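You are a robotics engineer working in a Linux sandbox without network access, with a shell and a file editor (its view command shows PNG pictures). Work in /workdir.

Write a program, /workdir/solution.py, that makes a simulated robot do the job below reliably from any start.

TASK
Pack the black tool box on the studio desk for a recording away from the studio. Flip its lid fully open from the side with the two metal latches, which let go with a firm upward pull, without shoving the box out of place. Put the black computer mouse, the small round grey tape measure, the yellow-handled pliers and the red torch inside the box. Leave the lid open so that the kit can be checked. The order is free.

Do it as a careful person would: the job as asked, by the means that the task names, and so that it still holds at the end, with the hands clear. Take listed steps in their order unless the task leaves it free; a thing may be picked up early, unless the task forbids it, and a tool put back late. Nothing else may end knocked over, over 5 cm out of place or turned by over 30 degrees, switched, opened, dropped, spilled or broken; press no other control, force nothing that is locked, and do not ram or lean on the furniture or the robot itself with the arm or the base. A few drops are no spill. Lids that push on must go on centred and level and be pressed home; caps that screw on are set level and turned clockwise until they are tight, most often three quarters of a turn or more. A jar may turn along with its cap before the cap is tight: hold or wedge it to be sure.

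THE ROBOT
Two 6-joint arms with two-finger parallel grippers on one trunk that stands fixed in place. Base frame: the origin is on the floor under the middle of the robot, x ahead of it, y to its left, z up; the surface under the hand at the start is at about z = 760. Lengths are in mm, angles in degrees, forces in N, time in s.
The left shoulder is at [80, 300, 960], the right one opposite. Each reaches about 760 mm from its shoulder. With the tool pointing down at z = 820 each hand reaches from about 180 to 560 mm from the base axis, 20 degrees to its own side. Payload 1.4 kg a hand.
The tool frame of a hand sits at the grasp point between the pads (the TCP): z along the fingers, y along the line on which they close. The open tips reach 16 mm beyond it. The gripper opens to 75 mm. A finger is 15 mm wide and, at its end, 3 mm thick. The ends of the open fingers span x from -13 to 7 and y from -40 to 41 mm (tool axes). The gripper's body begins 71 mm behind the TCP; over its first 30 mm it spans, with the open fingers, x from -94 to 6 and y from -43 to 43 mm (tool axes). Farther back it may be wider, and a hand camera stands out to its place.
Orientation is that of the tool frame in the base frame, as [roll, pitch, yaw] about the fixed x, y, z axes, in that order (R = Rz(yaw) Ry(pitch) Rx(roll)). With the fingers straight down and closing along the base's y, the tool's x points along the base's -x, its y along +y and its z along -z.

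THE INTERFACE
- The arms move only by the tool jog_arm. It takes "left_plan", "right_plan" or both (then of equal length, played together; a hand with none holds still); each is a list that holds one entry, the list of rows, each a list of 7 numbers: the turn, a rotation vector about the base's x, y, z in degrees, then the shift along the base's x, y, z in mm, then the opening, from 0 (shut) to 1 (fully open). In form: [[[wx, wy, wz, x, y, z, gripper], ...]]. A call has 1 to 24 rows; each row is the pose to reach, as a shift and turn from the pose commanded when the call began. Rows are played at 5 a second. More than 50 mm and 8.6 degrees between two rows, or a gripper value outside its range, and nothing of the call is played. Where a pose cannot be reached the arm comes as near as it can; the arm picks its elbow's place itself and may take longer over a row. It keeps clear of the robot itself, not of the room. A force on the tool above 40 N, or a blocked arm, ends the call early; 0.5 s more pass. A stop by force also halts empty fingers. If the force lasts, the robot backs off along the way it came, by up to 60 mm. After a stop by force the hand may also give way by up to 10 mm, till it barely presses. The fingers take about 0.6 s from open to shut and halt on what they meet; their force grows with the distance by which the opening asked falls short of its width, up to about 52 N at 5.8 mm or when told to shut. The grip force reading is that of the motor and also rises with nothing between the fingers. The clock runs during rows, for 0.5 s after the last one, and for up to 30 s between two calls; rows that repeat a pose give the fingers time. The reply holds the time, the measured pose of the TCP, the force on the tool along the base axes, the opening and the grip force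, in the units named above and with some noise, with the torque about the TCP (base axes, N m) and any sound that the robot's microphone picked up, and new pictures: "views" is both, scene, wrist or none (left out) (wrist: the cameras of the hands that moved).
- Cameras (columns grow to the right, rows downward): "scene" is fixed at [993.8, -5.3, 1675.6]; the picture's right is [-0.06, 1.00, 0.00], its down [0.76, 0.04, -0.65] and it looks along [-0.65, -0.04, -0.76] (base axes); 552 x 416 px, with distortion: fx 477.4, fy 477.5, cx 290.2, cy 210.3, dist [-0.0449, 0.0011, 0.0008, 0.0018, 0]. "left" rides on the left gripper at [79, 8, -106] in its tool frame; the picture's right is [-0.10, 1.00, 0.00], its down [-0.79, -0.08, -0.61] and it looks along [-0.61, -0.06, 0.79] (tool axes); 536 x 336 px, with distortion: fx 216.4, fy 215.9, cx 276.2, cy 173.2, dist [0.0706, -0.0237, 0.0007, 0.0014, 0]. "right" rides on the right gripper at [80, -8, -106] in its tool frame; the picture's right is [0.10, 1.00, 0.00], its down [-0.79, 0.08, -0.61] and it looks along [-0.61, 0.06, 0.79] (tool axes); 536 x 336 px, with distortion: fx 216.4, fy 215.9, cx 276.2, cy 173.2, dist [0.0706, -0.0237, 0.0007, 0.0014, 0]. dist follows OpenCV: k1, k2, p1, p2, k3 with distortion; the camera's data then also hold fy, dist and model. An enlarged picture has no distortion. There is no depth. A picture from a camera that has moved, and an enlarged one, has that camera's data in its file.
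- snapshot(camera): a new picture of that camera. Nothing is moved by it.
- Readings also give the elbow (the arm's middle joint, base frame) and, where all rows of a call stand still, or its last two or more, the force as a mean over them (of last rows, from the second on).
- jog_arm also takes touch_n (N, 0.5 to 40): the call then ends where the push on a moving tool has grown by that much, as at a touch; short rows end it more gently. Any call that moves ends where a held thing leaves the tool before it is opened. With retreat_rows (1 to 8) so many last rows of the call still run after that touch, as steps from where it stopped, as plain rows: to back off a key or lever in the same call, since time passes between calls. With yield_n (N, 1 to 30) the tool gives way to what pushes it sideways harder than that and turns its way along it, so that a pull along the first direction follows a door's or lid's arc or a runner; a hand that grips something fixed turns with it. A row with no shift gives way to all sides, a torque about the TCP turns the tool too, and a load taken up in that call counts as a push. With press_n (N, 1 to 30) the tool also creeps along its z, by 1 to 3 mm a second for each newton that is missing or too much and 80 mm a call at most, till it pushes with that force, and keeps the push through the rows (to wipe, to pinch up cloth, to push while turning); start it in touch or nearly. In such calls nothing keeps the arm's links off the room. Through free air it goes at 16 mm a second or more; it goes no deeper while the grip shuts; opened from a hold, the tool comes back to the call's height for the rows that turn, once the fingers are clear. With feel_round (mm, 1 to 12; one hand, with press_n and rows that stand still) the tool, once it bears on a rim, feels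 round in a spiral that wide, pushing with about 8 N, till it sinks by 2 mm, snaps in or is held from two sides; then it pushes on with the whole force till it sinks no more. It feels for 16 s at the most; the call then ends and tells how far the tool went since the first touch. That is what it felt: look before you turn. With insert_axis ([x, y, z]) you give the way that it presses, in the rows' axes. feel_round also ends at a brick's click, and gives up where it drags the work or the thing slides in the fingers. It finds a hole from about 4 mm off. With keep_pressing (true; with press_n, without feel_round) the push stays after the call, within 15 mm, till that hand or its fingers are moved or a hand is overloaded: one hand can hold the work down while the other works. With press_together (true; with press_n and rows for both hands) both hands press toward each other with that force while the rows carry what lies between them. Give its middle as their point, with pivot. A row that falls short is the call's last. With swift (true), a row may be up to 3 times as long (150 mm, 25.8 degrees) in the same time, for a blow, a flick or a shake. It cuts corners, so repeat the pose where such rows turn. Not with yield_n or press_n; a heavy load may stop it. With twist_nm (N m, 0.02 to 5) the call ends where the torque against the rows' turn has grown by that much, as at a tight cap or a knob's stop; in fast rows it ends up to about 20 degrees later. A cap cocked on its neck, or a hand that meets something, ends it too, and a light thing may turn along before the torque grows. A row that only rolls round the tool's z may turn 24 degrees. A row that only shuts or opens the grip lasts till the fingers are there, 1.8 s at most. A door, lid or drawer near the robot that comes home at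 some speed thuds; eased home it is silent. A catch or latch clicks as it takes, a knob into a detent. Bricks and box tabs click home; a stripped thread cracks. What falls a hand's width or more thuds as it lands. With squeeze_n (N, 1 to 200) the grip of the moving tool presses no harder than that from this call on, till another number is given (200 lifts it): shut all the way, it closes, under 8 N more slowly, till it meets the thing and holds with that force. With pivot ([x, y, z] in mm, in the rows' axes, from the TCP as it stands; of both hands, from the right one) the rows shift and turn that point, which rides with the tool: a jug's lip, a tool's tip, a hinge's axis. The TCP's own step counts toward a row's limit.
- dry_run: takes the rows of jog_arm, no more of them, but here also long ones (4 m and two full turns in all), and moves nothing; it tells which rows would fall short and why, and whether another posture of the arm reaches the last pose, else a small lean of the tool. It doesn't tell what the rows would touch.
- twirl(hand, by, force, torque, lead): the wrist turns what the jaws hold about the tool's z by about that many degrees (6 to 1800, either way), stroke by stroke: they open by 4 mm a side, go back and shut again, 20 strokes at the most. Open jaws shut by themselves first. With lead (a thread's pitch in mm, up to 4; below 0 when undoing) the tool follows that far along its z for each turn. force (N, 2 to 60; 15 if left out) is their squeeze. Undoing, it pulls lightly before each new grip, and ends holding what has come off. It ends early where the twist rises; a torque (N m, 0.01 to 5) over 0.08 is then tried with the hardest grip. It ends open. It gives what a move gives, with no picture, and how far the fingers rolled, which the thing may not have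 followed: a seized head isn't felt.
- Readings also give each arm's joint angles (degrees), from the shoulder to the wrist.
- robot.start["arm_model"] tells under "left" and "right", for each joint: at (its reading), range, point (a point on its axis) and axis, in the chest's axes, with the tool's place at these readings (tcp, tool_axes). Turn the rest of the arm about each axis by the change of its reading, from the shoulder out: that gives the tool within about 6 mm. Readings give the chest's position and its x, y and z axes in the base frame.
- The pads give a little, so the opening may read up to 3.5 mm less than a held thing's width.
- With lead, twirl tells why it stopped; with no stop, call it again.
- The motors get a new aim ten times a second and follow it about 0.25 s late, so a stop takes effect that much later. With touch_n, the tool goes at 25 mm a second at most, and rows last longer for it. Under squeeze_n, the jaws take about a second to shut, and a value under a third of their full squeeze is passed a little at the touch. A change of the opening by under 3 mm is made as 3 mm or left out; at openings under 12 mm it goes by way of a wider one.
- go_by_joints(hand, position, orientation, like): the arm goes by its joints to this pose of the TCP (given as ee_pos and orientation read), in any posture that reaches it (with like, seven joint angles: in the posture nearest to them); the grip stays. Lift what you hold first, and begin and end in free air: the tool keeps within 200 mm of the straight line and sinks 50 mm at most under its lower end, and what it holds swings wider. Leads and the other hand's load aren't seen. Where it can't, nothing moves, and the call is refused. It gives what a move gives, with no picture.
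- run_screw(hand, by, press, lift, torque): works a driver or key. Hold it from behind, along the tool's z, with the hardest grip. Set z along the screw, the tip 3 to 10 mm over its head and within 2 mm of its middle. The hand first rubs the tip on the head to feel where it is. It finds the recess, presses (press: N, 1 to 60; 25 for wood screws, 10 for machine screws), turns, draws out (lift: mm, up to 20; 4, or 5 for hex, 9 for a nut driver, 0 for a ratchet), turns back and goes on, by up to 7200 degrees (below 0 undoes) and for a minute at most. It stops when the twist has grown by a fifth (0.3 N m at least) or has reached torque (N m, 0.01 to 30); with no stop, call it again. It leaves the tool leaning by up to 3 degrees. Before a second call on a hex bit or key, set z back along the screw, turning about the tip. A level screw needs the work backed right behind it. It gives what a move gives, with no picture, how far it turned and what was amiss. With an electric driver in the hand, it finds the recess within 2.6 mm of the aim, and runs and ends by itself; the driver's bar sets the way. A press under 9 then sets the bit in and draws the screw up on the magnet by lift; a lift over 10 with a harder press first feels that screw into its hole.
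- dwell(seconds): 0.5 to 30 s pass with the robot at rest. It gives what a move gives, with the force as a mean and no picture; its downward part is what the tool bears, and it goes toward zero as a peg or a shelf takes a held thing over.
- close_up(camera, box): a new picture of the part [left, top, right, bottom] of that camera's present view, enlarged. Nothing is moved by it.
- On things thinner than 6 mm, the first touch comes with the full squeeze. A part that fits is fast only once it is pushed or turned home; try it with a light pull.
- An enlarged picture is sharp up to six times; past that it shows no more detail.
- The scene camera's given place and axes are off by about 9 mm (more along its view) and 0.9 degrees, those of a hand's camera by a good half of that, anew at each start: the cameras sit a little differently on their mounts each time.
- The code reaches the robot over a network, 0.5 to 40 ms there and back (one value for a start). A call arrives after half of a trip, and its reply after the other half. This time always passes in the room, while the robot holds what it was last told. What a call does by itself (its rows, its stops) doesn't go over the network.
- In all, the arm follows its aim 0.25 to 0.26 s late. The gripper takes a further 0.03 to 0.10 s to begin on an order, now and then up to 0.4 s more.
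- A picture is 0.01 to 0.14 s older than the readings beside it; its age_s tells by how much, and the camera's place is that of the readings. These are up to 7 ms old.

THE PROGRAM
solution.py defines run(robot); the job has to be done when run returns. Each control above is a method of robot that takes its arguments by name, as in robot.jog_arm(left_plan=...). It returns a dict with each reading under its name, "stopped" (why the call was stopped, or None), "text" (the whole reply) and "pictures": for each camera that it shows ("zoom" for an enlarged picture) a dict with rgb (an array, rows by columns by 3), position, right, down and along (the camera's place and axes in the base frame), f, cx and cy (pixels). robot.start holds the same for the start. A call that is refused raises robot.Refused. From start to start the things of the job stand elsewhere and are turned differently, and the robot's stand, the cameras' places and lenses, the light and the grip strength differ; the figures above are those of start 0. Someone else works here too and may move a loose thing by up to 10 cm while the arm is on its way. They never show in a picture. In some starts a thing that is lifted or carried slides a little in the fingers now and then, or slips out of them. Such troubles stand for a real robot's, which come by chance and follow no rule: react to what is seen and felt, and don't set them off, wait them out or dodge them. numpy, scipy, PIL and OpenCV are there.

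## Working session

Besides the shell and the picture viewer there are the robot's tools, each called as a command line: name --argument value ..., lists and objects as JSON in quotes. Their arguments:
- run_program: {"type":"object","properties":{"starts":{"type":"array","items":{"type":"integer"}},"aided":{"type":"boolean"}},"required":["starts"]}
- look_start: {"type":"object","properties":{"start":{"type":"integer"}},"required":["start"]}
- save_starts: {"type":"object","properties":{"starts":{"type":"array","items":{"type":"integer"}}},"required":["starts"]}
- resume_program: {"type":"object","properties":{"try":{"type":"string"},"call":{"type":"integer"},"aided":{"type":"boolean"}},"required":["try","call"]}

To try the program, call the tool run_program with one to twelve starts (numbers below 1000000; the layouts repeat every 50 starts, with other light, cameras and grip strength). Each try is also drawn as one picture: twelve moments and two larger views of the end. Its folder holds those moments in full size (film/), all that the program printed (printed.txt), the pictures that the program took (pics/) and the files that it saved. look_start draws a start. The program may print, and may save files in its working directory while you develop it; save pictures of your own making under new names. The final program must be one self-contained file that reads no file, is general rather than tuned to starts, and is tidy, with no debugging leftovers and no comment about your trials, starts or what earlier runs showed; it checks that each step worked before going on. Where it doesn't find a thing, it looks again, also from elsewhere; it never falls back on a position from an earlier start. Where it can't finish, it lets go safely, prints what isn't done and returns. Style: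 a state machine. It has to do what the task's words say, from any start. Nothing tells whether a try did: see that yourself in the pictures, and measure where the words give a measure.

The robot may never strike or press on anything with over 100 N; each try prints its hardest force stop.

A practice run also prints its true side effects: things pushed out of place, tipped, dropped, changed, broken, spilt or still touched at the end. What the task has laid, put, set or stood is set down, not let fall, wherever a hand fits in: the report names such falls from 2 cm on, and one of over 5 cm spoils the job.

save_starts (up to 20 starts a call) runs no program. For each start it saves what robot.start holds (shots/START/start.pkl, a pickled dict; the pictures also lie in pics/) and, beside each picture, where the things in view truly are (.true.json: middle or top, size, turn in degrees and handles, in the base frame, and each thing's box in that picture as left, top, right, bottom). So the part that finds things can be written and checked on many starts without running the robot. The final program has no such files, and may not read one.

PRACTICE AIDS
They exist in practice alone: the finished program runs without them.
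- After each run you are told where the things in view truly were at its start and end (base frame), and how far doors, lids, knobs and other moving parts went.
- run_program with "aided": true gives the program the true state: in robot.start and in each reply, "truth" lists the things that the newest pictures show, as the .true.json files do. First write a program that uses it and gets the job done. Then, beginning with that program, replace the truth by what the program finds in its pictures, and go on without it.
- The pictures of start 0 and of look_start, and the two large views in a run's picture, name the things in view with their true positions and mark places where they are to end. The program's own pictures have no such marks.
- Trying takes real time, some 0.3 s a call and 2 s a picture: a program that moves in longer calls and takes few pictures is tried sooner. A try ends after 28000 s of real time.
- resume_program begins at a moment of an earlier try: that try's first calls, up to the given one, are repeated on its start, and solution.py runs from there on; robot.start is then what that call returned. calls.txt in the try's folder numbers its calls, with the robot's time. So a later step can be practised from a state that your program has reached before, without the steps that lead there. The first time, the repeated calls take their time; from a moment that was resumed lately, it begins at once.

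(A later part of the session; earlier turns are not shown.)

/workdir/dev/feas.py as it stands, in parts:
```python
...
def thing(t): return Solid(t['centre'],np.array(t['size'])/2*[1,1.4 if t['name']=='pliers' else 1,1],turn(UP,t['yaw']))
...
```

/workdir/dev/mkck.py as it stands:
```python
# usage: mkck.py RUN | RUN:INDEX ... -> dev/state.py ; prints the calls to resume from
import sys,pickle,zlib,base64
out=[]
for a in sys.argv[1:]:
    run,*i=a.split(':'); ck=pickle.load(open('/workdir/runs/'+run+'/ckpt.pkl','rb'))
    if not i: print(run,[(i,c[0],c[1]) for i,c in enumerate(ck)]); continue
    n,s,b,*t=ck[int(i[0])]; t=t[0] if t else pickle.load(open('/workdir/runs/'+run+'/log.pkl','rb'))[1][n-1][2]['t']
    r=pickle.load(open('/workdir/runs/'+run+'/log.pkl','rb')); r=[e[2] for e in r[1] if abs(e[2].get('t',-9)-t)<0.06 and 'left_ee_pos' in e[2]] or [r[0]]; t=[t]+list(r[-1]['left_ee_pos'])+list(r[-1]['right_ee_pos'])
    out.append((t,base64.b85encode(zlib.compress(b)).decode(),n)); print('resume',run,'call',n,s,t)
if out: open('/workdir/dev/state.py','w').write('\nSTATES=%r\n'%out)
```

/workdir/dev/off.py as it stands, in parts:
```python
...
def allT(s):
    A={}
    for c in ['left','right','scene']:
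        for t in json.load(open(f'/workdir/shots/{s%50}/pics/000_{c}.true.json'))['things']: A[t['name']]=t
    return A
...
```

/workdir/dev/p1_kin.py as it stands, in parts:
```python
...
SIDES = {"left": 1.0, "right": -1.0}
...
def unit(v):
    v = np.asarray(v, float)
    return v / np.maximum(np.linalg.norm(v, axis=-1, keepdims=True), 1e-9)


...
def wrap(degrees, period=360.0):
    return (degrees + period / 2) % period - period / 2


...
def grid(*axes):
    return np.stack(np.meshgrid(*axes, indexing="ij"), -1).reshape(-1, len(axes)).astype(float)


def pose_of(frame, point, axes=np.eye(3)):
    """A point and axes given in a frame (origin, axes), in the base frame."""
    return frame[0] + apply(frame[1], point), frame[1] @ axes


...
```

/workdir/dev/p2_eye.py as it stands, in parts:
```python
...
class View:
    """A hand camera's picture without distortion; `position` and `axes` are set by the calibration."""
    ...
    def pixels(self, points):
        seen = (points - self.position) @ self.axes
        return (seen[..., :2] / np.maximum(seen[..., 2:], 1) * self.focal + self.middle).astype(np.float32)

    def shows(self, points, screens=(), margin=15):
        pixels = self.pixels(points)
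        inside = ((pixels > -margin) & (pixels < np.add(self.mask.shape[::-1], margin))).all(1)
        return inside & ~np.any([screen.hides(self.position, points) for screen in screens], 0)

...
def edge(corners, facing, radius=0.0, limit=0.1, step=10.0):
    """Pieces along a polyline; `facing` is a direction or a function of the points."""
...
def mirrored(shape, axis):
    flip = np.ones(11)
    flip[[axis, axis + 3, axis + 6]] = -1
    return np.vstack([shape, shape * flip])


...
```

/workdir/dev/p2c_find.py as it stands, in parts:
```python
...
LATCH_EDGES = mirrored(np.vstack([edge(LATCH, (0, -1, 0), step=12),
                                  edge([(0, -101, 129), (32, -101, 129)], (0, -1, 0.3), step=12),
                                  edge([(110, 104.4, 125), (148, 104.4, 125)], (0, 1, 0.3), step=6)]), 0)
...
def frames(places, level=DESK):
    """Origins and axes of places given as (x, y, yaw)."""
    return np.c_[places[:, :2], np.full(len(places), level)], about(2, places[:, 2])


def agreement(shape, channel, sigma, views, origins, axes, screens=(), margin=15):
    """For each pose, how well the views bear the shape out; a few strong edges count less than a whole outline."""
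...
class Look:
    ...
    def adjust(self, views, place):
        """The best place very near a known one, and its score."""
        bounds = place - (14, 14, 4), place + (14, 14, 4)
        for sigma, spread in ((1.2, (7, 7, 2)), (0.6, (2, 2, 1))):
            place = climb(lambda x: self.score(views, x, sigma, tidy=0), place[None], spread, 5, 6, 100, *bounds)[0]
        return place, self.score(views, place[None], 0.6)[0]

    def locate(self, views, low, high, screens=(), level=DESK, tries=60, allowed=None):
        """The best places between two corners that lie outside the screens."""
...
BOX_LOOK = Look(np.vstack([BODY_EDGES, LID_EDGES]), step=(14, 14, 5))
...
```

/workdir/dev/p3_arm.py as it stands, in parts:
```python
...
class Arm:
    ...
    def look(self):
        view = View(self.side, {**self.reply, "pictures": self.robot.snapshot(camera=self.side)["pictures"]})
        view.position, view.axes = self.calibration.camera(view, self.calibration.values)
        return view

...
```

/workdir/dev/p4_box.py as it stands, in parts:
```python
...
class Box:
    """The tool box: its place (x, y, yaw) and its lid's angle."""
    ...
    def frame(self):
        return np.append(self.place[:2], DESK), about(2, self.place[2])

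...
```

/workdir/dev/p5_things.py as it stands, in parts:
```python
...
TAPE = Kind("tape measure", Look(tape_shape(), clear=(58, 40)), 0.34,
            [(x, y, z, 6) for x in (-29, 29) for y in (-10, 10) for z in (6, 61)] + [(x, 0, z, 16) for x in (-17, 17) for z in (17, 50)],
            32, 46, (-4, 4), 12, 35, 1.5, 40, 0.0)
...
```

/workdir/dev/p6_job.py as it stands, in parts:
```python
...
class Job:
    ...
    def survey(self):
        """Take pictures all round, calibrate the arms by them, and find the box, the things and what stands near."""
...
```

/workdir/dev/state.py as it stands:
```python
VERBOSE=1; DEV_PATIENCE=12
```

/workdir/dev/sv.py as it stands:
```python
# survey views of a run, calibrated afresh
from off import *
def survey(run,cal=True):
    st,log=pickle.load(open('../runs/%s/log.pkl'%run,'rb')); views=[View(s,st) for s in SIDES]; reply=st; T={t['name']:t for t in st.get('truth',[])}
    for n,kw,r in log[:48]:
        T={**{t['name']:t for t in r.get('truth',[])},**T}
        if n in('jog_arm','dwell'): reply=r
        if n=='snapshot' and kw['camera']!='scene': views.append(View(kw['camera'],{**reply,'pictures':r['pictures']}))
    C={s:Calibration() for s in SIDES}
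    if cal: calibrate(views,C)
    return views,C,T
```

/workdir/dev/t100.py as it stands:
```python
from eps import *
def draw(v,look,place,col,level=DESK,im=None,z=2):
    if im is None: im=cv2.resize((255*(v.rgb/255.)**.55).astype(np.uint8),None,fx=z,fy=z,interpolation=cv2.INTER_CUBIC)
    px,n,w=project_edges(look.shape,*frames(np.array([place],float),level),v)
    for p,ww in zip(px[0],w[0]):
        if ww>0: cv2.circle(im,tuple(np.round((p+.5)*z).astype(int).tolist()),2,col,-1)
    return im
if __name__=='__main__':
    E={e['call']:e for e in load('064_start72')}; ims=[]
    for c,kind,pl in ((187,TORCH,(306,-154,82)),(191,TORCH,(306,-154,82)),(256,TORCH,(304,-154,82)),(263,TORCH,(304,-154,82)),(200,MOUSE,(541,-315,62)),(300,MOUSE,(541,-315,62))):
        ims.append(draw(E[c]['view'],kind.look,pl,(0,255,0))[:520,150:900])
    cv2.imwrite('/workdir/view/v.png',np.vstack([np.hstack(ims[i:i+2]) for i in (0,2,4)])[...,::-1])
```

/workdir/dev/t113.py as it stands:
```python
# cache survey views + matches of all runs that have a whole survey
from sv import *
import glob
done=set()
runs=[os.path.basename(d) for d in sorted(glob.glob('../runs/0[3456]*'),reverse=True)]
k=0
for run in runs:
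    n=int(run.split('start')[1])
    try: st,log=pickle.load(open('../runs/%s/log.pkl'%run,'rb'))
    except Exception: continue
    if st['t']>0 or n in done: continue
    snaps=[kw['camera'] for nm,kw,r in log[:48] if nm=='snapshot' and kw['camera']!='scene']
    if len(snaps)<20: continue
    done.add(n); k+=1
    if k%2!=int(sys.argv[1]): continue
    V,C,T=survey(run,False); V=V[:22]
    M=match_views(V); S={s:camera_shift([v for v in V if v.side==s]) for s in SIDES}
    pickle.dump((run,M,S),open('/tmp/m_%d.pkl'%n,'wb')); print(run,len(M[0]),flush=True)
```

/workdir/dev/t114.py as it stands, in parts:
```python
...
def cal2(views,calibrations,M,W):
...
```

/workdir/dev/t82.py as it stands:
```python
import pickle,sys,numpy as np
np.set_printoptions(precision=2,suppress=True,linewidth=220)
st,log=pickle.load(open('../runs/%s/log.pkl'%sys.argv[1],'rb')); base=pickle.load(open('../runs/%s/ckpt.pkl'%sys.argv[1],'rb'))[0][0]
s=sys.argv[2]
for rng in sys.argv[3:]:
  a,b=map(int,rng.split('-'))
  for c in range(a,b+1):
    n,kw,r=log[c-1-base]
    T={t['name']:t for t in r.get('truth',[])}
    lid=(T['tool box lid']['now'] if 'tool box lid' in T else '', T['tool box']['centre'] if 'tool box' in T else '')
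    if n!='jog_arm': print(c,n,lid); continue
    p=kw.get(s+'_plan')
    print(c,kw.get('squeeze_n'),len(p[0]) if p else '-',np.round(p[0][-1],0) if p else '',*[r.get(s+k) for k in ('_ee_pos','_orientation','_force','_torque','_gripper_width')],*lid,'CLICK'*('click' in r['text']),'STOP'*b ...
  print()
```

```bash
cd /workdir/dev; export OMP_NUM_THREADS=1 OPENBLAS_NUM_THREADS=1; (python3 t113.py 0 >/dev/null & python3 t113.py 1 > /dev/null; wait); cat > t117.py <<'E'
# cache calibrated survey cameras and the box place
from t114 import *
for f in sorted(glob.glob('/tmp/m_*.pkl'))[int(sys.argv[1])::2]:
    run,M,S=pickle.load(open(f,'rb')); n=int(run.split('start')[1])
    if os.path.exists('/tmp/v_%d.pkl'%n): continue
    V,C,_=survey(run,False); V=V[:22]; T=allT(n)
    for s in SIDES: C[s].shift=S[s]
    next(cal2(V,C,M,0)); b=T['tool box']
    place,score=BOX_LOOK.locate(V,np.array(b['centre'][:2])-40,np.array(b['centre'][:2])+40,tries=3)[0]
    place[2]=b['yaw']+wrap(place[2]-b['yaw'],180)
    for v in V: v.fields={}; v.__dict__.pop('busy',None)
    pickle.dump((run,[v.__dict__ for v in V],place),open('/tmp/v_%d.pkl'%n,'wb'))
E
(python3 t117.py 0 & python3 t117.py 1; wait); cat > vc.py <<'E'
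from off import *
import glob
def cached():
    for f in sorted(glob.glob('/tmp/v_*.pkl'),key=lambda f:int(f[7:-4])): yield load(int(f[7:-4]))
def load(n):
    run,D,place=pickle.load(open('/tmp/v_%d.pkl'%n,'rb')); V=[]
    for d in D: v=View.__new__(View); v.__dict__=d; V.append(v)
    return n,V,place
E
cat > t118.py <<'E'
from vc import *
np.set_printoptions(precision=2)
for n,V,p in cached():
    both=p+np.array([[0,0,0],[0,0,180]])
    print(n,p.round(),*[agreement(LATCH_EDGES,'grey',s,V,*frames(both)) for s in (0.6,1.2)])
E
python3 t118.py
```

```text
Traceback (most recent call last):
  File "/workdir/dev/t118.py", line 3, in <module>
    for n,V,p in cached():
                 ~~~~~~^^
  File "/workdir/dev/vc.py", line 4, in cached
    for f in sorted(glob.glob('/tmp/v_*.pkl'),key=lambda f:int(f[7:-4])): yield load(int(f[7:-4]))
             ~~~~~~^^^^^^^^^^^^^^^^^^^^^^^^^^^^^^^^^^^^^^^^^^^^^^^^^^^^^
  File "/workdir/dev/vc.py", line 4, in <lambda>
    for f in sorted(glob.glob('/tmp/v_*.pkl'),key=lambda f:int(f[7:-4])): yield load(int(f[7:-4]))
                                                           ~~~^^^^^^^^^
ValueError: invalid literal for int() with base 10: '051_start10'
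```

```bash
cd /workdir/dev; export OMP_NUM_THREADS=1 OPENBLAS_NUM_THREADS=1; ls /tmp/v_*; mkdir -p /workdir/cache; for f in /tmp/v_*.pkl; do case $f in *start*) ;; *) cp $f /workdir/cache/;; esac; done; sed -i "s#/tmp/v_#../cache/v_#g; s#f\[7:-4\]#f[11:-4]#g" vc.py; python3 t118.py
```

```text
/tmp/v_050_start4.pkl
/tmp/v_051_start10.pkl
/tmp/v_051_start7.pkl
/tmp/v_10.pkl
/tmp/v_16.pkl
/tmp/v_19.pkl
/tmp/v_20.pkl
/tmp/v_25.pkl
/tmp/v_34.pkl
/tmp/v_4.pkl
/tmp/v_44.pkl
/tmp/v_57.pkl
/tmp/v_60.pkl
/tmp/v_63.pkl
/tmp/v_7.pkl
/tmp/v_70.pkl
/tmp/v_72.pkl
/tmp/v_75.pkl
/tmp/v_85.pkl
/tmp/v_89.pkl
/tmp/v_94.pkl
4 [452.  34. -95.] [0.45 0.2 ] [0.48 0.26]
7 [571.  -9.  88.] [0.46 0.28] [0.49 0.31]
10 [636.  83.  99.] [0.5  0.06] [0.51 0.11]
16 [520.  68. -92.] [0.54 0.2 ] [0.58 0.25]
19 [528.  85.  78.] [0.48 0.06] [0.5  0.11]
20 [598. 183.  89.] [0.54 0.19] [0.56 0.22]
25 [525.  50. -97.] [0.41 0.26] [0.47 0.29]
34 [540. 200.  97.] [0.52 0.21] [0.55 0.22]
44 [506.  89.  -4.] [0.34 0.34] [0.41 0.39]
57 [568. -12.  87.] [0.37 0.24] [0.47 0.32]
60 [636.  82.  98.] [0.5  0.11] [0.52 0.15]
63 [602.  87.  83.] [0.56 0.14] [0.57 0.18]
70 [599. 182.  89.] [0.58 0.17] [0.57 0.2 ]
72 [ 560.  -20. -179.] [0.42 0.29] [0.47 0.36]
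75 [525.  52. -97.] [0.47 0.24] [0.53 0.3 ]
85 [630.  72. -88.] [0.38 0.13] [0.42 0.17]
89 [626.  86.  87.] [0.52 0.16] [0.54 0.19]
94 [506.  85.  -4.] [0.42 0.32] [0.47 0.38]
```

```bash
cd /workdir/dev; export OMP_NUM_THREADS=1 OPENBLAS_NUM_THREADS=1; cat > t119.py <<'E'
# rectified pictures of both long sides, from each view that faces them
from vc import *
rows=[]
for n in map(int,sys.argv[1:]):
    n,V,p=load(n); B=Box(p)
    for s in (-1,1):
        X,Z=np.meshgrid(np.arange(-200,200,1.0),np.arange(185,60,-1.0)); P=pose_of(B.frame,np.stack([X*-s,0*X+105*s,Z],-1))[0]
        mid=P[60,200]; nrm=s*B.frame[1][:,1]
        c=sorted([(unit(v.position-mid)@nrm*min(1,400/np.linalg.norm(v.position-mid)),i) for i,v in enumerate(V) if v.shows(mid[None],margin=0)[0]],reverse=True)[:4]
        ims=[]
        for w,i in c:
            v=V[i]; im=cv2.remap((255*(v.rgb/255.)**.45).astype(np.uint8)*v.mask[...,None],v.pixels(P),None,cv2.INTER_CUBIC)
            cv2.putText(im,'%d %s v%d %.2f'%(n,'latch' if s<0 else 'hinge',i,w),(3,120),0,.45,(255,255,0)); ims.append(im)
        ims+=[np.zeros((125,400,3),np.uint8)]*(4-len(ims)); rows.append(np.hstack(ims))
cv2.imwrite('/workdir/view/sides.png',np.vstack(rows)[...,::-1])
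E
python3 t119.py 44 94 72 25
```

```text
(no output)
```

View /workdir/view/sides.png

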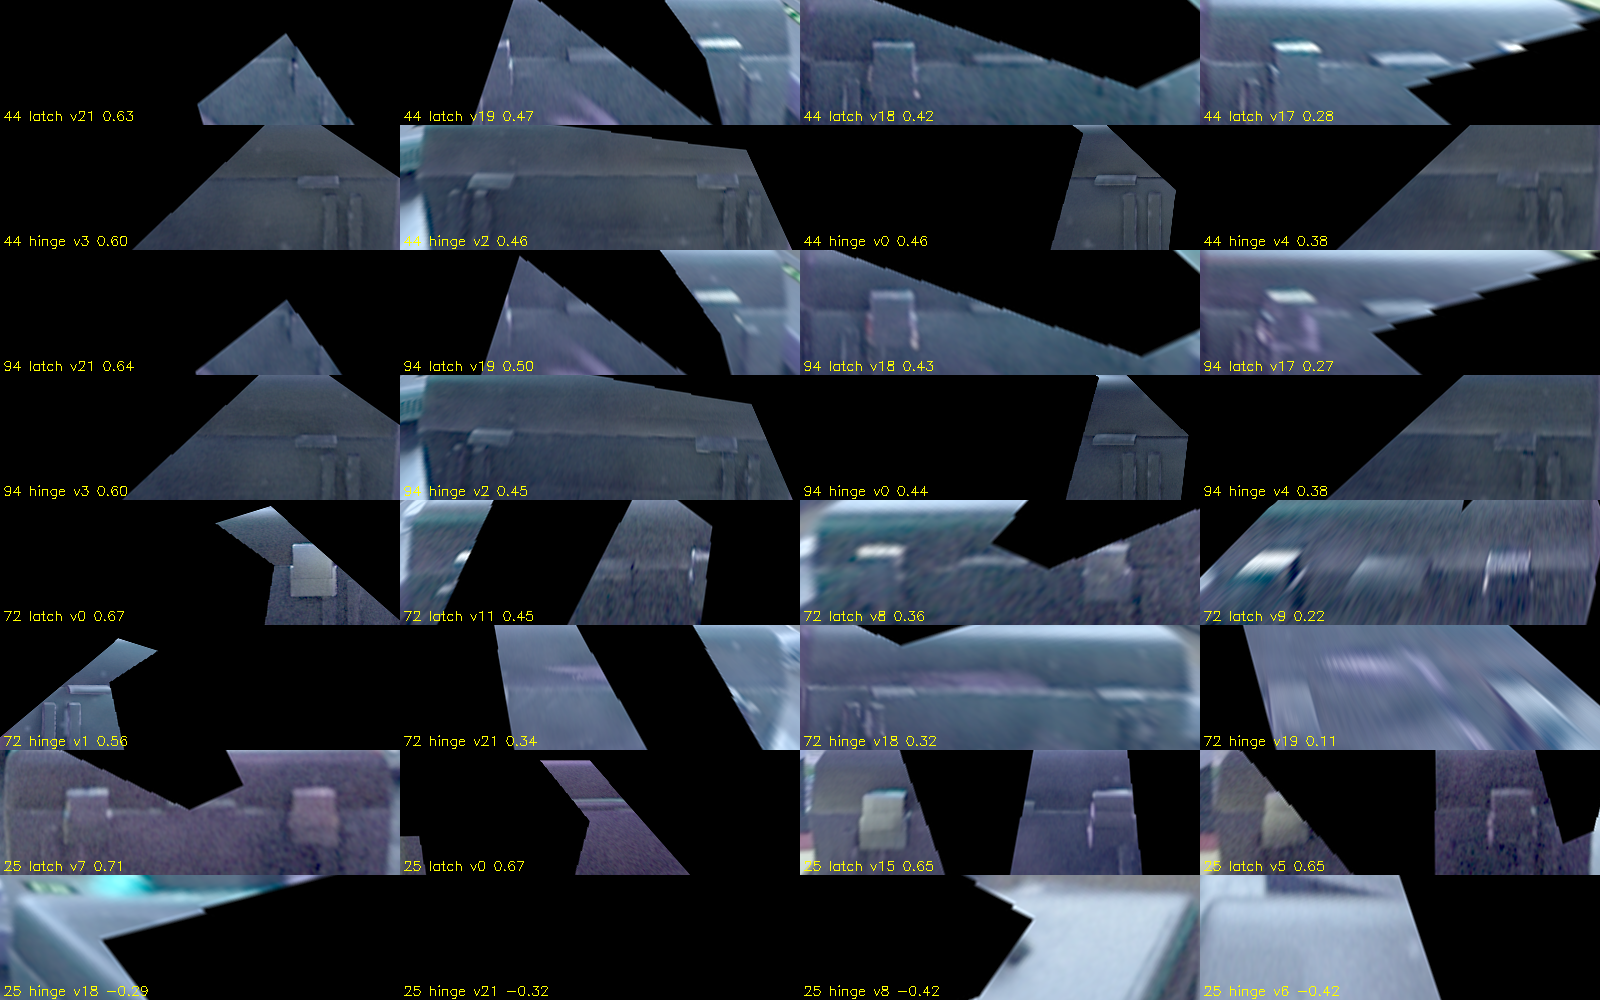

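```bash
cd /workdir/dev; export OMP_NUM_THREADS=1 OPENBLAS_NUM_THREADS=1; cat > t120.py <<'E'
from vc import *
np.set_printoptions(precision=2)
F=(0,-1,0); Bk=(0,1,0)
def top(y=-105.5,z=143,lo=127,st=6): return mirrored(edge([(94,y,lo),(94,y,z),(132,y,z),(132,y,lo)],F,step=st),0)
def plate(y=-105.5): return mirrored(edge([(94,y,105),(94,y,143),(132,y,143),(132,y,105)],F,step=6),0)
lip=mirrored(edge([(0,-101,133),(32,-101,133),(32,-103,126)],F,step=6),0)
def hinge(y=107,lo=121,hi=128): return mirrored(edge([(110,y,lo),(110,y,hi),(148,y,hi),(148,y,lo),(110,y,lo)],Bk,step=6),0)
SH={'old':LATCH_EDGES,'top':top(),'plate':plate(),'lip':lip,'hinge':hinge(),'p+h':np.vstack([plate(),hinge()])}
J=grid((-3,0,3),(-3,0,3),(0,))
print(list(SH))
for n,V,p in cached():
    o=[]
    for k,sh in SH.items():
        o.append(np.array([agreement(sh,'grey',.6,V,*frames(p+J+(0,0,f))).max() for f in (0,180)]))
    print('%2d %4d'%(n,p[2]),*o)
E
python3 t120.py
```

```text
['old', 'top', 'plate', 'lip', 'hinge', 'p+h']
 4  -94 [0.45 0.28] [0.5 0. ] [0.39 0.  ] [0.75 0.  ] [0.   0.08] [0.34 0.07]
 7   87 [0.49 0.28] [0.  0.3] [0.   0.23] [0.   0.15] [0.49 0.  ] [0.4  0.19]
10   98 [0.55 0.15] [0.   0.09] [0. 0.] [0.   0.21] [0.45 0.  ] [ 0.39 -0.01]
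16  -91 [0.54 0.31] [0.62 0.  ] [0.5 0. ] [0.73 0.  ] [0.  0.2] [0.44 0.17]
19   78 [0.49 0.18] [0.   0.15] [0.   0.08] [0.   0.52] [0.42 0.  ] [ 0.34 -0.02]
20   89 [0.55 0.31] [0.   0.24] [0.   0.15] [0.   0.39] [0.52 0.  ] [0.45 0.14]
25  -97 [0.47 0.31] [0.59 0.  ] [0.49 0.  ] [0.59 0.  ] [0.   0.28] [0.43 0.24]
34   97 [0.57 0.23] [0.   0.13] [0.   0.05] [0.   0.45] [0.44 0.  ] [0.38 0.04]
44   -3 [0.44 0.36] [0.42 0.25] [0.35 0.21] [0.61 0.56] [0.35 0.27] [0.34 0.21]
57   87 [0.51 0.27] [0.   0.26] [0.   0.18] [0.   0.19] [0.48 0.  ] [0.4  0.17]
60   98 [0.57 0.2 ] [0.   0.11] [0.   0.02] [0.   0.24] [0.47 0.  ] [0.4 0. ]
63   83 [0.56 0.23] [0.  0.1] [0.   0.03] [0.   0.49] [0.48 0.  ] [0.41 0.03]
70   89 [0.58 0.23] [0.   0.17] [0.   0.08] [0.   0.39] [0.5 0. ] [0.43 0.08]
72 -178 [0.45 0.37] [0.49 0.15] [0.36 0.05] [0.35 0.52] [0.35 0.52] [0.36 0.24]
75  -97 [0.47 0.34] [0.57 0.  ] [0.52 0.  ] [0.64 0.  ] [0.   0.21] [0.46 0.18]
85  -87 [0.38 0.33] [0.61 0.  ] [0.39 0.  ] [0.7 0. ] [0.   0.13] [0.35 0.1 ]
89   86 [0.53 0.21] [0.  0.2] [0.   0.08] [0.  0.4] [0.45 0.  ] [0.38 0.07]
94   -3 [0.48 0.41] [0.46 0.2 ] [0.43 0.2 ] [0.59 0.37] [0.41 0.35] [0.41 0.22]
```

```bash
cd /workdir/dev; cut -c1-200 ../runs/067_start57/printed.txt | head -50; cat t105.py; python3 mkck.py 067_start57 | tail -22 | tr '\n' ';'
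```

```text
== 0 survey t 0
matches 800 box [567.7 -11.7  87.3] 0.61
brink 227.47 -4.4 chest 159.03 -1.2
pliers [ 390.3 -442.5  297.9] 0.76 [ 8.7 -1.5  1.1]
torch [318.6   2.5 235.8] 0.79 [6.4 4.5 0.2]
mouse [ 564.2 -395.8   43.1] 0.59 [11.8  7.8 -7.1]
tape measure [340.3 229.7  69.3] 0.61 [   0.7    4.3 -178.3]
== 48 unlatch t 84
lift right 18 [  0.3 -16.5 -14.7 -11.6  -1.4] 17 Knock [-1.1 -8.9  7.  82. ] 9
86 blow 0 width 21.6 | lid 0.0 z 1 1 box [-26.8  -4.3] -3.0
  call 116 STOP row 4 (right hand): the held thing left the tool
117 blow 1 width 0.0 | lid 2.4 z 1 9 box [-21.5 -35.6] -5.0
unlatch: the carry bar is not in the hand
== 118 recover t 219
  adrift left [ 0.2  0.8 -1.3]
  adrift right [ 0.8  1.  -0.5]
box fit [ 29.3 -19.2  -3.6] 1.46 0.39 0
== 131 unlatch t 237
lift right 18 [  0.5 -21.4 -17.  -11.6  -4.2] 17 Knock [  1.4  -8.6   9.7 118.8] 9
  call 143 STOP row 5 (right hand): the arm was blocked
154 set back [ 4.7 -2.1 -2.2] latched False | lid 2.4 z 1 9 box [-5.3 -8.5] -3.0
  adrift left [-1.5  1.8 -1.2]
  adrift right [2.7 2.1 5.6]
box fit [ 8.6 -2.7  0.4] 2.52 0.39 0.18
== 165 open_lid t 312
lift right 103 [  0.8 -18.6 -15.4  14.4  -5.1] 15 None
180 lifted 22.4 [-3.3 -1.4  7.7] | lid 98.1 z 1 205 box [-4.3 -9.4] -3.0
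185 left | lid 105.0 z 1 199 box [-4.3 -9.4] -3.0
box fit [-2.6 -2.8 -1.4] 105.03 0.31 0.16
191 end | lid 105.0 z 1 199 box [-4.2 -9.4] -3.0
pliers Packing right [  -0.5   45.7   -3.7  -40.6   58.1 -130.     6.1   46.7   81.2   29.6   -3.1] -0.89 loss 1.32 fall 23.09
  hover [-5.8  4.1 -0.4] 0.49 rival [0.1 0.1 0.2] 0.49 true z [-2. 17.] tilt 1 [14.6 -5.6  1.4]
  hover [-4.6  2.4 -0.3] 0.41 rival [0.  0.2 0.1] 0.41 true z [-2. 17.] tilt 1 [15.  -5.1  1.5]
  down [ 1.4 -1.7 -0.9] dz -0.29 142.29
  grip 54.3 [ 2.2 -0.8 -0.9]
  over 54.3 true z [128. 191.] tilt 16 
  set 54.3 [ 0.1 -0.4  1.5] true z [ 1. 60.] tilt 15 
  left true z [ 2. 21.] tilt 1 [16.3  9.1 -1.2]
  spot 2 True pliers [  2.2   1.4 358.1] 0.66 true z [ 2. 21.] tilt 1 [14.1  7.7  0.7]
torch Packing right [   0.5   14.7  -18.9    8.7   90.  -106.   -17.7   58.1  104.7   33.8  -17.3] -8.81 loss 8.9 fall 33.92
  hover [ 2.  -0.3 -0.7] 0.59 rival [0. 0. 0.] 0.59 true z [ 0. 44.] tilt 0 [4.4 4.8 0.9]
  hover [-0.5  0.1  0.1] 0.56 rival [-0.   0.1  0. ] 0.56 true z [ 0. 44.] tilt 0 [4.9 4.7 0.8]
  down [ 1.5  0.6 -4.8] dz 3.87 107.55
  grip 28.3 [-0.8  0.5 -0.4]
  over 28.0 true z [109. 220.] tilt 25 
  set 28.0 [ 3.5 -1.   8.3] true z [  2. 108.] tilt 23 
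  left true z [-3. 62.] tilt 72 [30.7 11.5 -0.9]
  spot 2 True torch [ 22.6   4.5 360.1] 0.63 true z [-3. 62.] tilt 72 [ 8.2  7.1 -1. ]
mouse Packing right [  -0.5    4.7   -6.5    5.7   89.7 -113.7    9.5   31.6   78.4   36.1    0.5] 0.77 loss 0.3 fall 31.44
  hover [ 2.6 -3.6 -2.5] 0.47 rival [ 1.1  0.6 -4.3] 0.52 true z [ 0. 38.] tilt 0 [ 9.2 11.3 -4.6]
from t100 import *
E=[e for e in load('066_start94') if e['state'] in ('pick','find') and e['job'].thing.kind.name=='tape measure']
print([(e['call'],e['state']) for e in E])
ims=[]
for e in E[:12]:
    pl=np.array([247.2,21,189.]); v=e['view']; print(e['call'],v.side,v.position,TAPE.look.adjust([v],pl)[0]-pl,TAPE.look.adjust([v],pl)[1], TAPE.look.score([v],pl[None],0.6,tidy=0))
    im=draw(v,TAPE.look,pl,(0,255,0),z=1.2)
    cv2.putText(im,'%d %s'%(e['call'],e['state']),(5,20),0,.7,(255,255,0),2); ims.append(im)
ims+=[0*ims[0]]*12
cv2.imwrite('/workdir/view/v.png',np.vstack([np.hstack(ims[i:i+3]) for i in (0,3,6,9)])[...,::-1])
067_start57 [(0, 0, 'survey'), (1, 48, 'choose'), (2, 48, 'choose'), (3, 48, 'choose'), (4, 48, 'choose'), (5, 48, 'choose'), (6, 48, 'unlatch'), (7, 118, 'recover'), (8, 130, 'choose'), (9, 131, 'unlatch'), (10, 164, 'choose'), (11, 165, 'open_lid'), (12, 192, 'choose'), (13, 193, 'pick'), (14, 213, 'put'), (15, 229, 'check'), (16, 236, 'choose'), (17, 237, 'pick'), (18, 252, 'put'), (19, 270, 'check'), (20, 277, 'choose'), (21, 278, 'pick'), (22, 296, 'put'), (23, 311, 'check'), (24, 321, 'choose'), (25, 322, 'pick'), (26, 343, 'put'), (27, 344, 'recover'), (28, 356, 'choose'), (29, 357, 'find'), (30, 383, 'choose'), (31, 384, 'finish'), (32, 392, 'done')];
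```

```bash
cd /workdir/dev; python3 t82.py 067_start57 right 324-345 | cut -c1-200; cut -c1-200 ../runs/067_start63/printed.txt | head -75
```

```text
324 28 24 [  -7.  -70.   91. -230.  286.  224.    1.] [320.5, 113.0, 1167.6] [134.6, 27.1, -176.5] [-1.6, -3.4, -2.3] [0.07, 0.01, -0.01] 75.0 105.0 [583.0, -8.0, 821.0]  
325 28 13 [ -28.  -38.   42.   -2.   83. -270.    1.] [315.3, 198.0, 879.5] [-172.1, 35.7, -101.7] [2.3, 5.6, -0.8] [0.03, 0.04, -0.06] 75.0 105.0 [583.0, -8.0, 821.0]  
326 28 1 [ 1. -1.  0.  1.  4.  8.  1.] [316.3, 199.7, 886.0] [-171.4, 36.3, -100.8] [-1.5, -1.0, -2.1] [0.04, 0.03, 0.0] 75.0 105.0 [583.0, -8.0, 821.0]  
327 snapshot (105.0, [583.0, -8.0, 821.0])
328 snapshot (105.0, [583.0, -8.0, 821.0])
329 28 9 [ -2.   1.   1.   9.  43. -62.   1.] [330.9, 244.1, 840.2] [-171.2, 36.4, -99.9] [-6.0, -14.4, 0.3] [0.06, -0.02, 0.0] 75.0 105.0 [583.0, -8.0, 821.0]  
330 28 1 [-0.  1.  0. -1. -1. -5.  1.] [329.8, 245.1, 838.3] [-171.7, 36.4, -99.8] [1.4, 1.2, 1.1] [-0.04, 0.03, -0.08] 75.0 105.0 [583.0, -8.0, 821.0]  
331 28 1 [ 1. -1. -1.  3.  1. 13.  1.] [330.8, 244.7, 839.4] [-171.7, 36.4, -100.1] [1.5, 1.9, -1.2] [0.07, 0.01, 0.01] 75.0 105.0 [583.0, -8.0, 821.0]  
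332 28 1 [-0. -0. -0. -0. -1. -2.  1.] [330.5, 244.8, 839.2] [-171.7, 36.4, -100.1] [2.5, 4.6, -0.3] [-0.02, -0.01, 0.02] 75.0 105.0 [583.0, -8.0, 821.0]  
333 28 1 [-0. -0. -0. -0. -1. -1.  1.] [329.8, 243.3, 835.7] [-171.8, 36.2, -100.1] [1.9, 5.7, -0.2] [-0.03, 0.03, 0.03] 75.0 105.0 [583.0, -8.0, 821.0]  
334 snapshot (105.0, [583.0, -8.0, 821.0])
335 snapshot (105.0, [583.0, -8.0, 821.0])
336 28 3 [0. 0. 0. 0. 0. 0. 1.] [329.6, 241.9, 832.9] [-171.3, 36.1, -100.1] [2.8, 6.0, -0.5] [-0.03, 0.04, 0.02] 70.0 105.0 [583.0, -8.0, 821.0]  
337 28 10 [ -1.   1.  -1.   5.  16. -36.   1.] [335.9, 260.4, 811.6] [-171.5, 36.5, -101.0] [-5.8, -12.1, 0.2] [0.04, -0.05, 0.02] 70.0 105.0 [583.0, -8.0, 821.0]  
338 28 2 [ 0. -0.  0.  0.  0.  0.  1.] [336.2, 260.3, 812.0] [-171.5, 36.2, -101.2] [0.0, -0.4, 0.9] [-0.01, 0.01, -0.01] 70.0 105.0 [583.0, -8.0, 821.0]  
339 40 7 [0. 0. 0. 0. 0. 0. 0.] [335.5, 260.0, 809.6] [-171.6, 36.2, -101.3] [-1.6, -3.5, 1.5] [0.09, 0.01, 0.02] 31.9 105.0 [583.0, -8.0, 821.0]  
340 40 16 [  2.  -1.   0. -14. -44.  91.   0.] [316.1, 211.3, 872.9] [-171.8, 35.0, -101.4] [3.1, 7.3, -3.0] [0.07, -0.02, -0.04] 31.9 105.0 [583.0, -8.0, 821.0]  
341 40 1 [ 1. -0.  0.  2.  3. 10.  0.] [314.4, 210.7, 876.3] [-172.2, 34.9, -101.4] [-2.4, -3.9, -6.5] [0.07, -0.07, -0.06] 31.9 105.0 [583.0, -8.0, 821.0]  
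342 snapshot (105.0, [583.0, -8.0, 821.0])
343 dwell (105.0, [583.0, -8.0, 821.0])
344 40 24 [  -0.  -18.    5.  271. -266.  134.    0.] [333.4, 266.8, 1119.5] [-151.8, 63.0, -82.0] [1.1, 0.4, 1.5] [0.01, 0.05, 0.02] 0.0 105.0 [583.0, -8.0, 821.0]  STOP
345 40 3 [ 2. -1.  0.  2.  3.  9.  0.] [334.9, 268.9, 1126.6] [-149.7, 64.1, -79.8] [1.2, 3.3, 2.7] [-0.08, -0.01, 0.01] 0.0 105.0 [583.0, -8.0, 821.0]  

== 0 survey t 0
matches 938 box [602.6  88.7  83.4] 0.58
brink 284.99 -3.6 chest 171.0 -0.4
pliers [ 453.  -333.1  530.2] 0.73 [-5.   8.1 -0.2]
torch [ 356.7 -191.4  286.2] 0.69 [-4.7  1.4 -0.2]
mouse [ 627.6 -268.1  284.4] 0.51 [-0.6  2.1  3.6]
tape measure [324.7 160.5 278.6] 0.64 [ -8.7  -0.5 178.4]
== 48 unlatch t 85
lift left 18 [ -1.   -6.2 -22.5 -11.5   0.3] 17 Knock [  0.4   9.    8.3 -98.9] 9
  call 69 STOP row 4 (left hand): the held thing left the tool
unlatch: the carry bar is not in the hand
== 69 recover t 154
  adrift left [1.6 1.3 1. ]
  adrift right [-1.6  1.4 -2.4]
box fit [-3.9  0.3 -0.1] 1.14 0.41 0
== 81 unlatch t 170
lift left 18 [ -0.6  -7.1 -21.1 -12.4   0. ] 17 Knock [  -0.9    8.9    8.2 -101.8] 9
unlatch: the carry bar is not in the hand
== 93 recover t 208
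box fit [ 6.2 -1.3 -0.5] 1.46 0.4 0
== 105 unlatch t 232
lift left 18 [ -0.7  -6.  -22.6 -13.8   1.1] 17 Knock [ -1.    9.2   8.2 -99.4] 9
  call 133 STOP row 4 (right hand): the force on the tool passed its limit at 40 N
134 blow 0 width 21.8 | lid 2.3 z 1 9 box [10.  25.4] 0.0
unlatch: the hands were stopped short
== 138 recover t 294
  anchor left [ -3.9  -4.2 -14.2] [-0.   2.3 -0.4]
  adrift left [0.8 0.2 9.7]
  adrift right [-0.2  1.7  3.5]
box fit [-0.4  5.4  0.7] 2.28 0.43 0
== 150 unlatch t 309
lift left 18 [ -0.9  -5.1 -17.3 -10.8   0. ] 18 Knock [  1.9   7.4   9.9 -99.9] 9
170 set back [-21.5  15.3   0.4] latched False | lid 2.4 z 1 9 box [10.3 25.3] 0.0
box fit [-0.8 -6.4 -0.8] 1.89 0.42 0.16
== 177 open_lid t 372
lift left 103 [  0.1  10.7 -21.3  14.5  -1.4] 15 None
192 lifted 22.2 [-0.2  0.6  4.1] | lid 97.7 z 1 205 box [10.  25.4] 0.0
197 left | lid 105.0 z 1 199 box [10.  25.4] 0.0
box fit [-10.9   7.7   0.7] 102.55 0.33 0.19
203 end | lid 105.0 z 1 199 box [10.1 25.4] 0.0
pliers Packing right [  0.5 -11.4   3.   -1.9  61.2 -34.7  -0.7  42.4 -70.3 -22.5  26.3] 9.55 loss 0.0 fall 20.83
  hover [-5.1 -2.2 -1.4] 0.61 rival [   0.1   -0.  -359.8] 0.61 true z [-2. 17.] tilt 1 [ 0.1 10.4  1.1]
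  hover [ 2.  -0.5  0.2] 0.56 rival [  -0.2   -0.1 -359.9] 0.56 true z [-2. 17.] tilt 1 [-2.  10.9  1. ]
  down [-3.9 -0.2  3.1] dz -3.73 64.54
  grip 50.1 [-2.5 -0.   5.1]
  over 50.1 true z [139. 201.] tilt 26 
  set 50.1 [-1.  -2.9 -0.1] true z [ 6. 67.] tilt 26 
  left true z [ 2. 21.] tilt 1 [0.6 8.7 3.6]
  spot 2 True pliers [  2.    1.2 362.1] 0.73 true z [ 2. 21.] tilt 1 [-1.4  7.5  1.4]
torch Packing right [ -0.5 -21.1 -12.4 -14.3  90.  -35.6  21.5  34.  -84.  -30.1  10.8] 13.28 loss 0.0 fall 10.26
  hover [-3.8 -1.4 -0.6] 0.6 rival [-0.1  0.1 -0.1] 0.6 true z [ 0. 44.] tilt 0 [-0.9  2.8  0.4]
  hover [-0.4  0.4  0. ] 0.5 rival [ -11.7   42.5 -180.4] 0.3 true z [ 0. 44.] tilt 0 [-0.5  2.4  0.4]
  down [-1.7  1.2  1.7] dz -2.42 108.39
  grip 28.6 [ 0.7 -0.1  0.3]
  over 28.6 true z [122. 203.] tilt 24 
  set 28.6 [ 1.5 -2.3  4.4] true z [-5. 78.] tilt 26 
  left true z [-1. 57.] tilt 79 [-30.1  -2.2   1.6]
  spot 2 True torch [-19.1  -3.1 359. ] 0.55 true z [-1. 57.] tilt 79 [-11.    0.9   2.5]
mouse Packing right [   0.5  -10.1   -8.3  -14.5   56.7 -111.1  -41.4   67.    69.4   38.3  -12.6] -2.44 loss 2.2 fall 29.48
  hover [ 6.4 -2.1  1.5] 0.41 rival [-6.2  2.  -4.3] 0.42 true z [ 0. 38.] tilt 0 [-7.   4.2  2.1]
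  hover [ 0.1 -1.2  4. ] 0.45 rival [  49.7   23.2 -193.5] 0.36 true z [ 0. 38.] tilt 0 [-4.5  4.5 -1.2]
  down [-2.2  3.9  5.6] dz -6.36 37.72
  grip 63.2 [-2.5  4.5  6.4]
  over 63.2 true z [123. 238.] tilt 47 
  set 63.2 [-0.  -0.5 -0.2] true z [ -6. 110.] tilt 47 
  left true z [ 0. 57.] tilt 9 [ -4.  -11.4   5. ]
  spot 2 True mouse [-61.2  17.  371.3] 0.35 true z [ 0. 57.] tilt 9 [ 57.2 -28.4  -6.2]
  spot 3 True mouse [-57.8  18.8 186.9] 0.3 true z [ 0. 57.] tilt 9 [ 53.7 -30.1 178.1]
  spot 4 True mouse [-33.2  73.2 401.6] 0.35 true z [ 0. 57.] tilt 9 [ 29.1 -84.6 -36.6]
  spot 2 True mouse [ 26.9 -88.8 122.5] 0.36 true z [ 0. 57.] tilt 9 [ -30.9   77.4 -117.4]
  spot 3 True mouse [-99.6  27.6 184.2] 0.35 true z [ 0. 57.] tilt 9 [  95.6  -39.  -179.2]
  spot 4 True mouse [-100.4   26.8  186.8] 0.31 true z [ 0. 57.] tilt 9 [ 96.4 -38.2 178.2]
  spot 2 False mouse [-29.7 409.9 281.4] 0.42 true z [ 0. 57.] tilt 9 [ 25.6 -61.2  83.7]
  spot 3 False mouse [-60.9 355.8 271.4] 0.36 true z [ 0. 57.] tilt 9 [56.9 -7.2 93.7]
  spot 4 False mouse [-282.6  428.8  184.7] 0.39 true z [ 0. 57.] tilt 9 [ -81.4  -80.1 -179.6]
```

```bash
cd /workdir/dev; export OMP_NUM_THREADS=1 OPENBLAS_NUM_THREADS=1; cat t100.py eps.py | head -60; cat > t121.py <<'E'
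from t100 import *
E=[e for e in load('067_start57') if e['state'] in ('pick',) and e['job'].thing.kind.name=='tape measure']
ims=[]
for e in E[:2]:
    pl=np.array([340.3,229.7,69.3]); v=e['view']; a,s=TAPE.look.adjust([v],pl); a,s=TAPE.look.adjust([v],a); print(e['call'],v.side,v.position,v.q,a-pl,s)
    ims.append(np.hstack([draw(v,TAPE.look,pl,(0,255,0),z=1.5),draw(v,TAPE.look,a,(255,0,0),z=1.5)]))
cv2.imwrite('/workdir/view/v.png',np.vstack(ims)[...,::-1])
E
python3 t121.py
```

```text
from eps import *
def draw(v,look,place,col,level=DESK,im=None,z=2):
    if im is None: im=cv2.resize((255*(v.rgb/255.)**.55).astype(np.uint8),None,fx=z,fy=z,interpolation=cv2.INTER_CUBIC)
    px,n,w=project_edges(look.shape,*frames(np.array([place],float),level),v)
    for p,ww in zip(px[0],w[0]):
        if ww>0: cv2.circle(im,tuple(np.round((p+.5)*z).astype(int).tolist()),2,col,-1)
    return im
if __name__=='__main__':
    E={e['call']:e for e in load('064_start72')}; ims=[]
    for c,kind,pl in ((187,TORCH,(306,-154,82)),(191,TORCH,(306,-154,82)),(256,TORCH,(304,-154,82)),(263,TORCH,(304,-154,82)),(200,MOUSE,(541,-315,62)),(300,MOUSE,(541,-315,62))):
        ims.append(draw(E[c]['view'],kind.look,pl,(0,255,0))[:520,150:900])
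    cv2.imwrite('/workdir/view/v.png',np.vstack([np.hstack(ims[i:i+2]) for i in (0,2,4)])[...,::-1])
# episodes of hand-camera views from run logs
from off import *
import io
def load(run):
    st,log=pickle.load(open('../runs/%s/log.pkl'%run,'rb')); ck=pickle.load(open('../runs/%s/ckpt.pkl'%run,'rb'))
    def job(b):
        class U(pickle.Unpickler):
            def persistent_load(s,p): return None if p in('robot','view') else st if p=='reply' else globals()[p[6:]] if p.startswith('class:') else kind_of(p)
            def find_class(s,m,n): return globals()[n] if n in globals() and isinstance(globals()[n],type) else super().find_class(m,n)
        return U(io.BytesIO(b)).load()
    base=ck[0][0]; out=[]; T={t['name']:t for t in st.get('truth',[])}; reply=st
    cks=[(c[0],c[1],job(c[2])) for c in ck]
    for i,(n,kw,r) in enumerate(log):
        c=base+i+1; T={**T,**{t['name']:t for t in r.get('truth',[])}}
        if n in('jog_arm','dwell'): reply=r
        if n=='snapshot' and kw['camera']!='scene':
            k=[x for x in cks if x[0]<c][-1]; J=k[2][0]; side=kw['camera']
            if k[1]=='survey': continue
            v=View(side,{**reply,'pictures':r['pictures']}); cal=J.arms[side].calibration; v.position,v.axes=cal.camera(v,cal.values)
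            out.append(dict(call=c,ck=k[0],state=k[1],job=J,T0=k[2][2],T=T,view=v))
    return out
327 right [286.8  65.8 920.4] [ 63.6  43.8  70.7  28.3   0.8 -12.5] [ 4.4 14.1  0.9] 0.4318678677082062
334 right [304.4 108.  870.9] [ 64.2  59.4  53.6  30.    1.2 -12.6] [-3.8  1.8  1.5] 0.289507120847702
```

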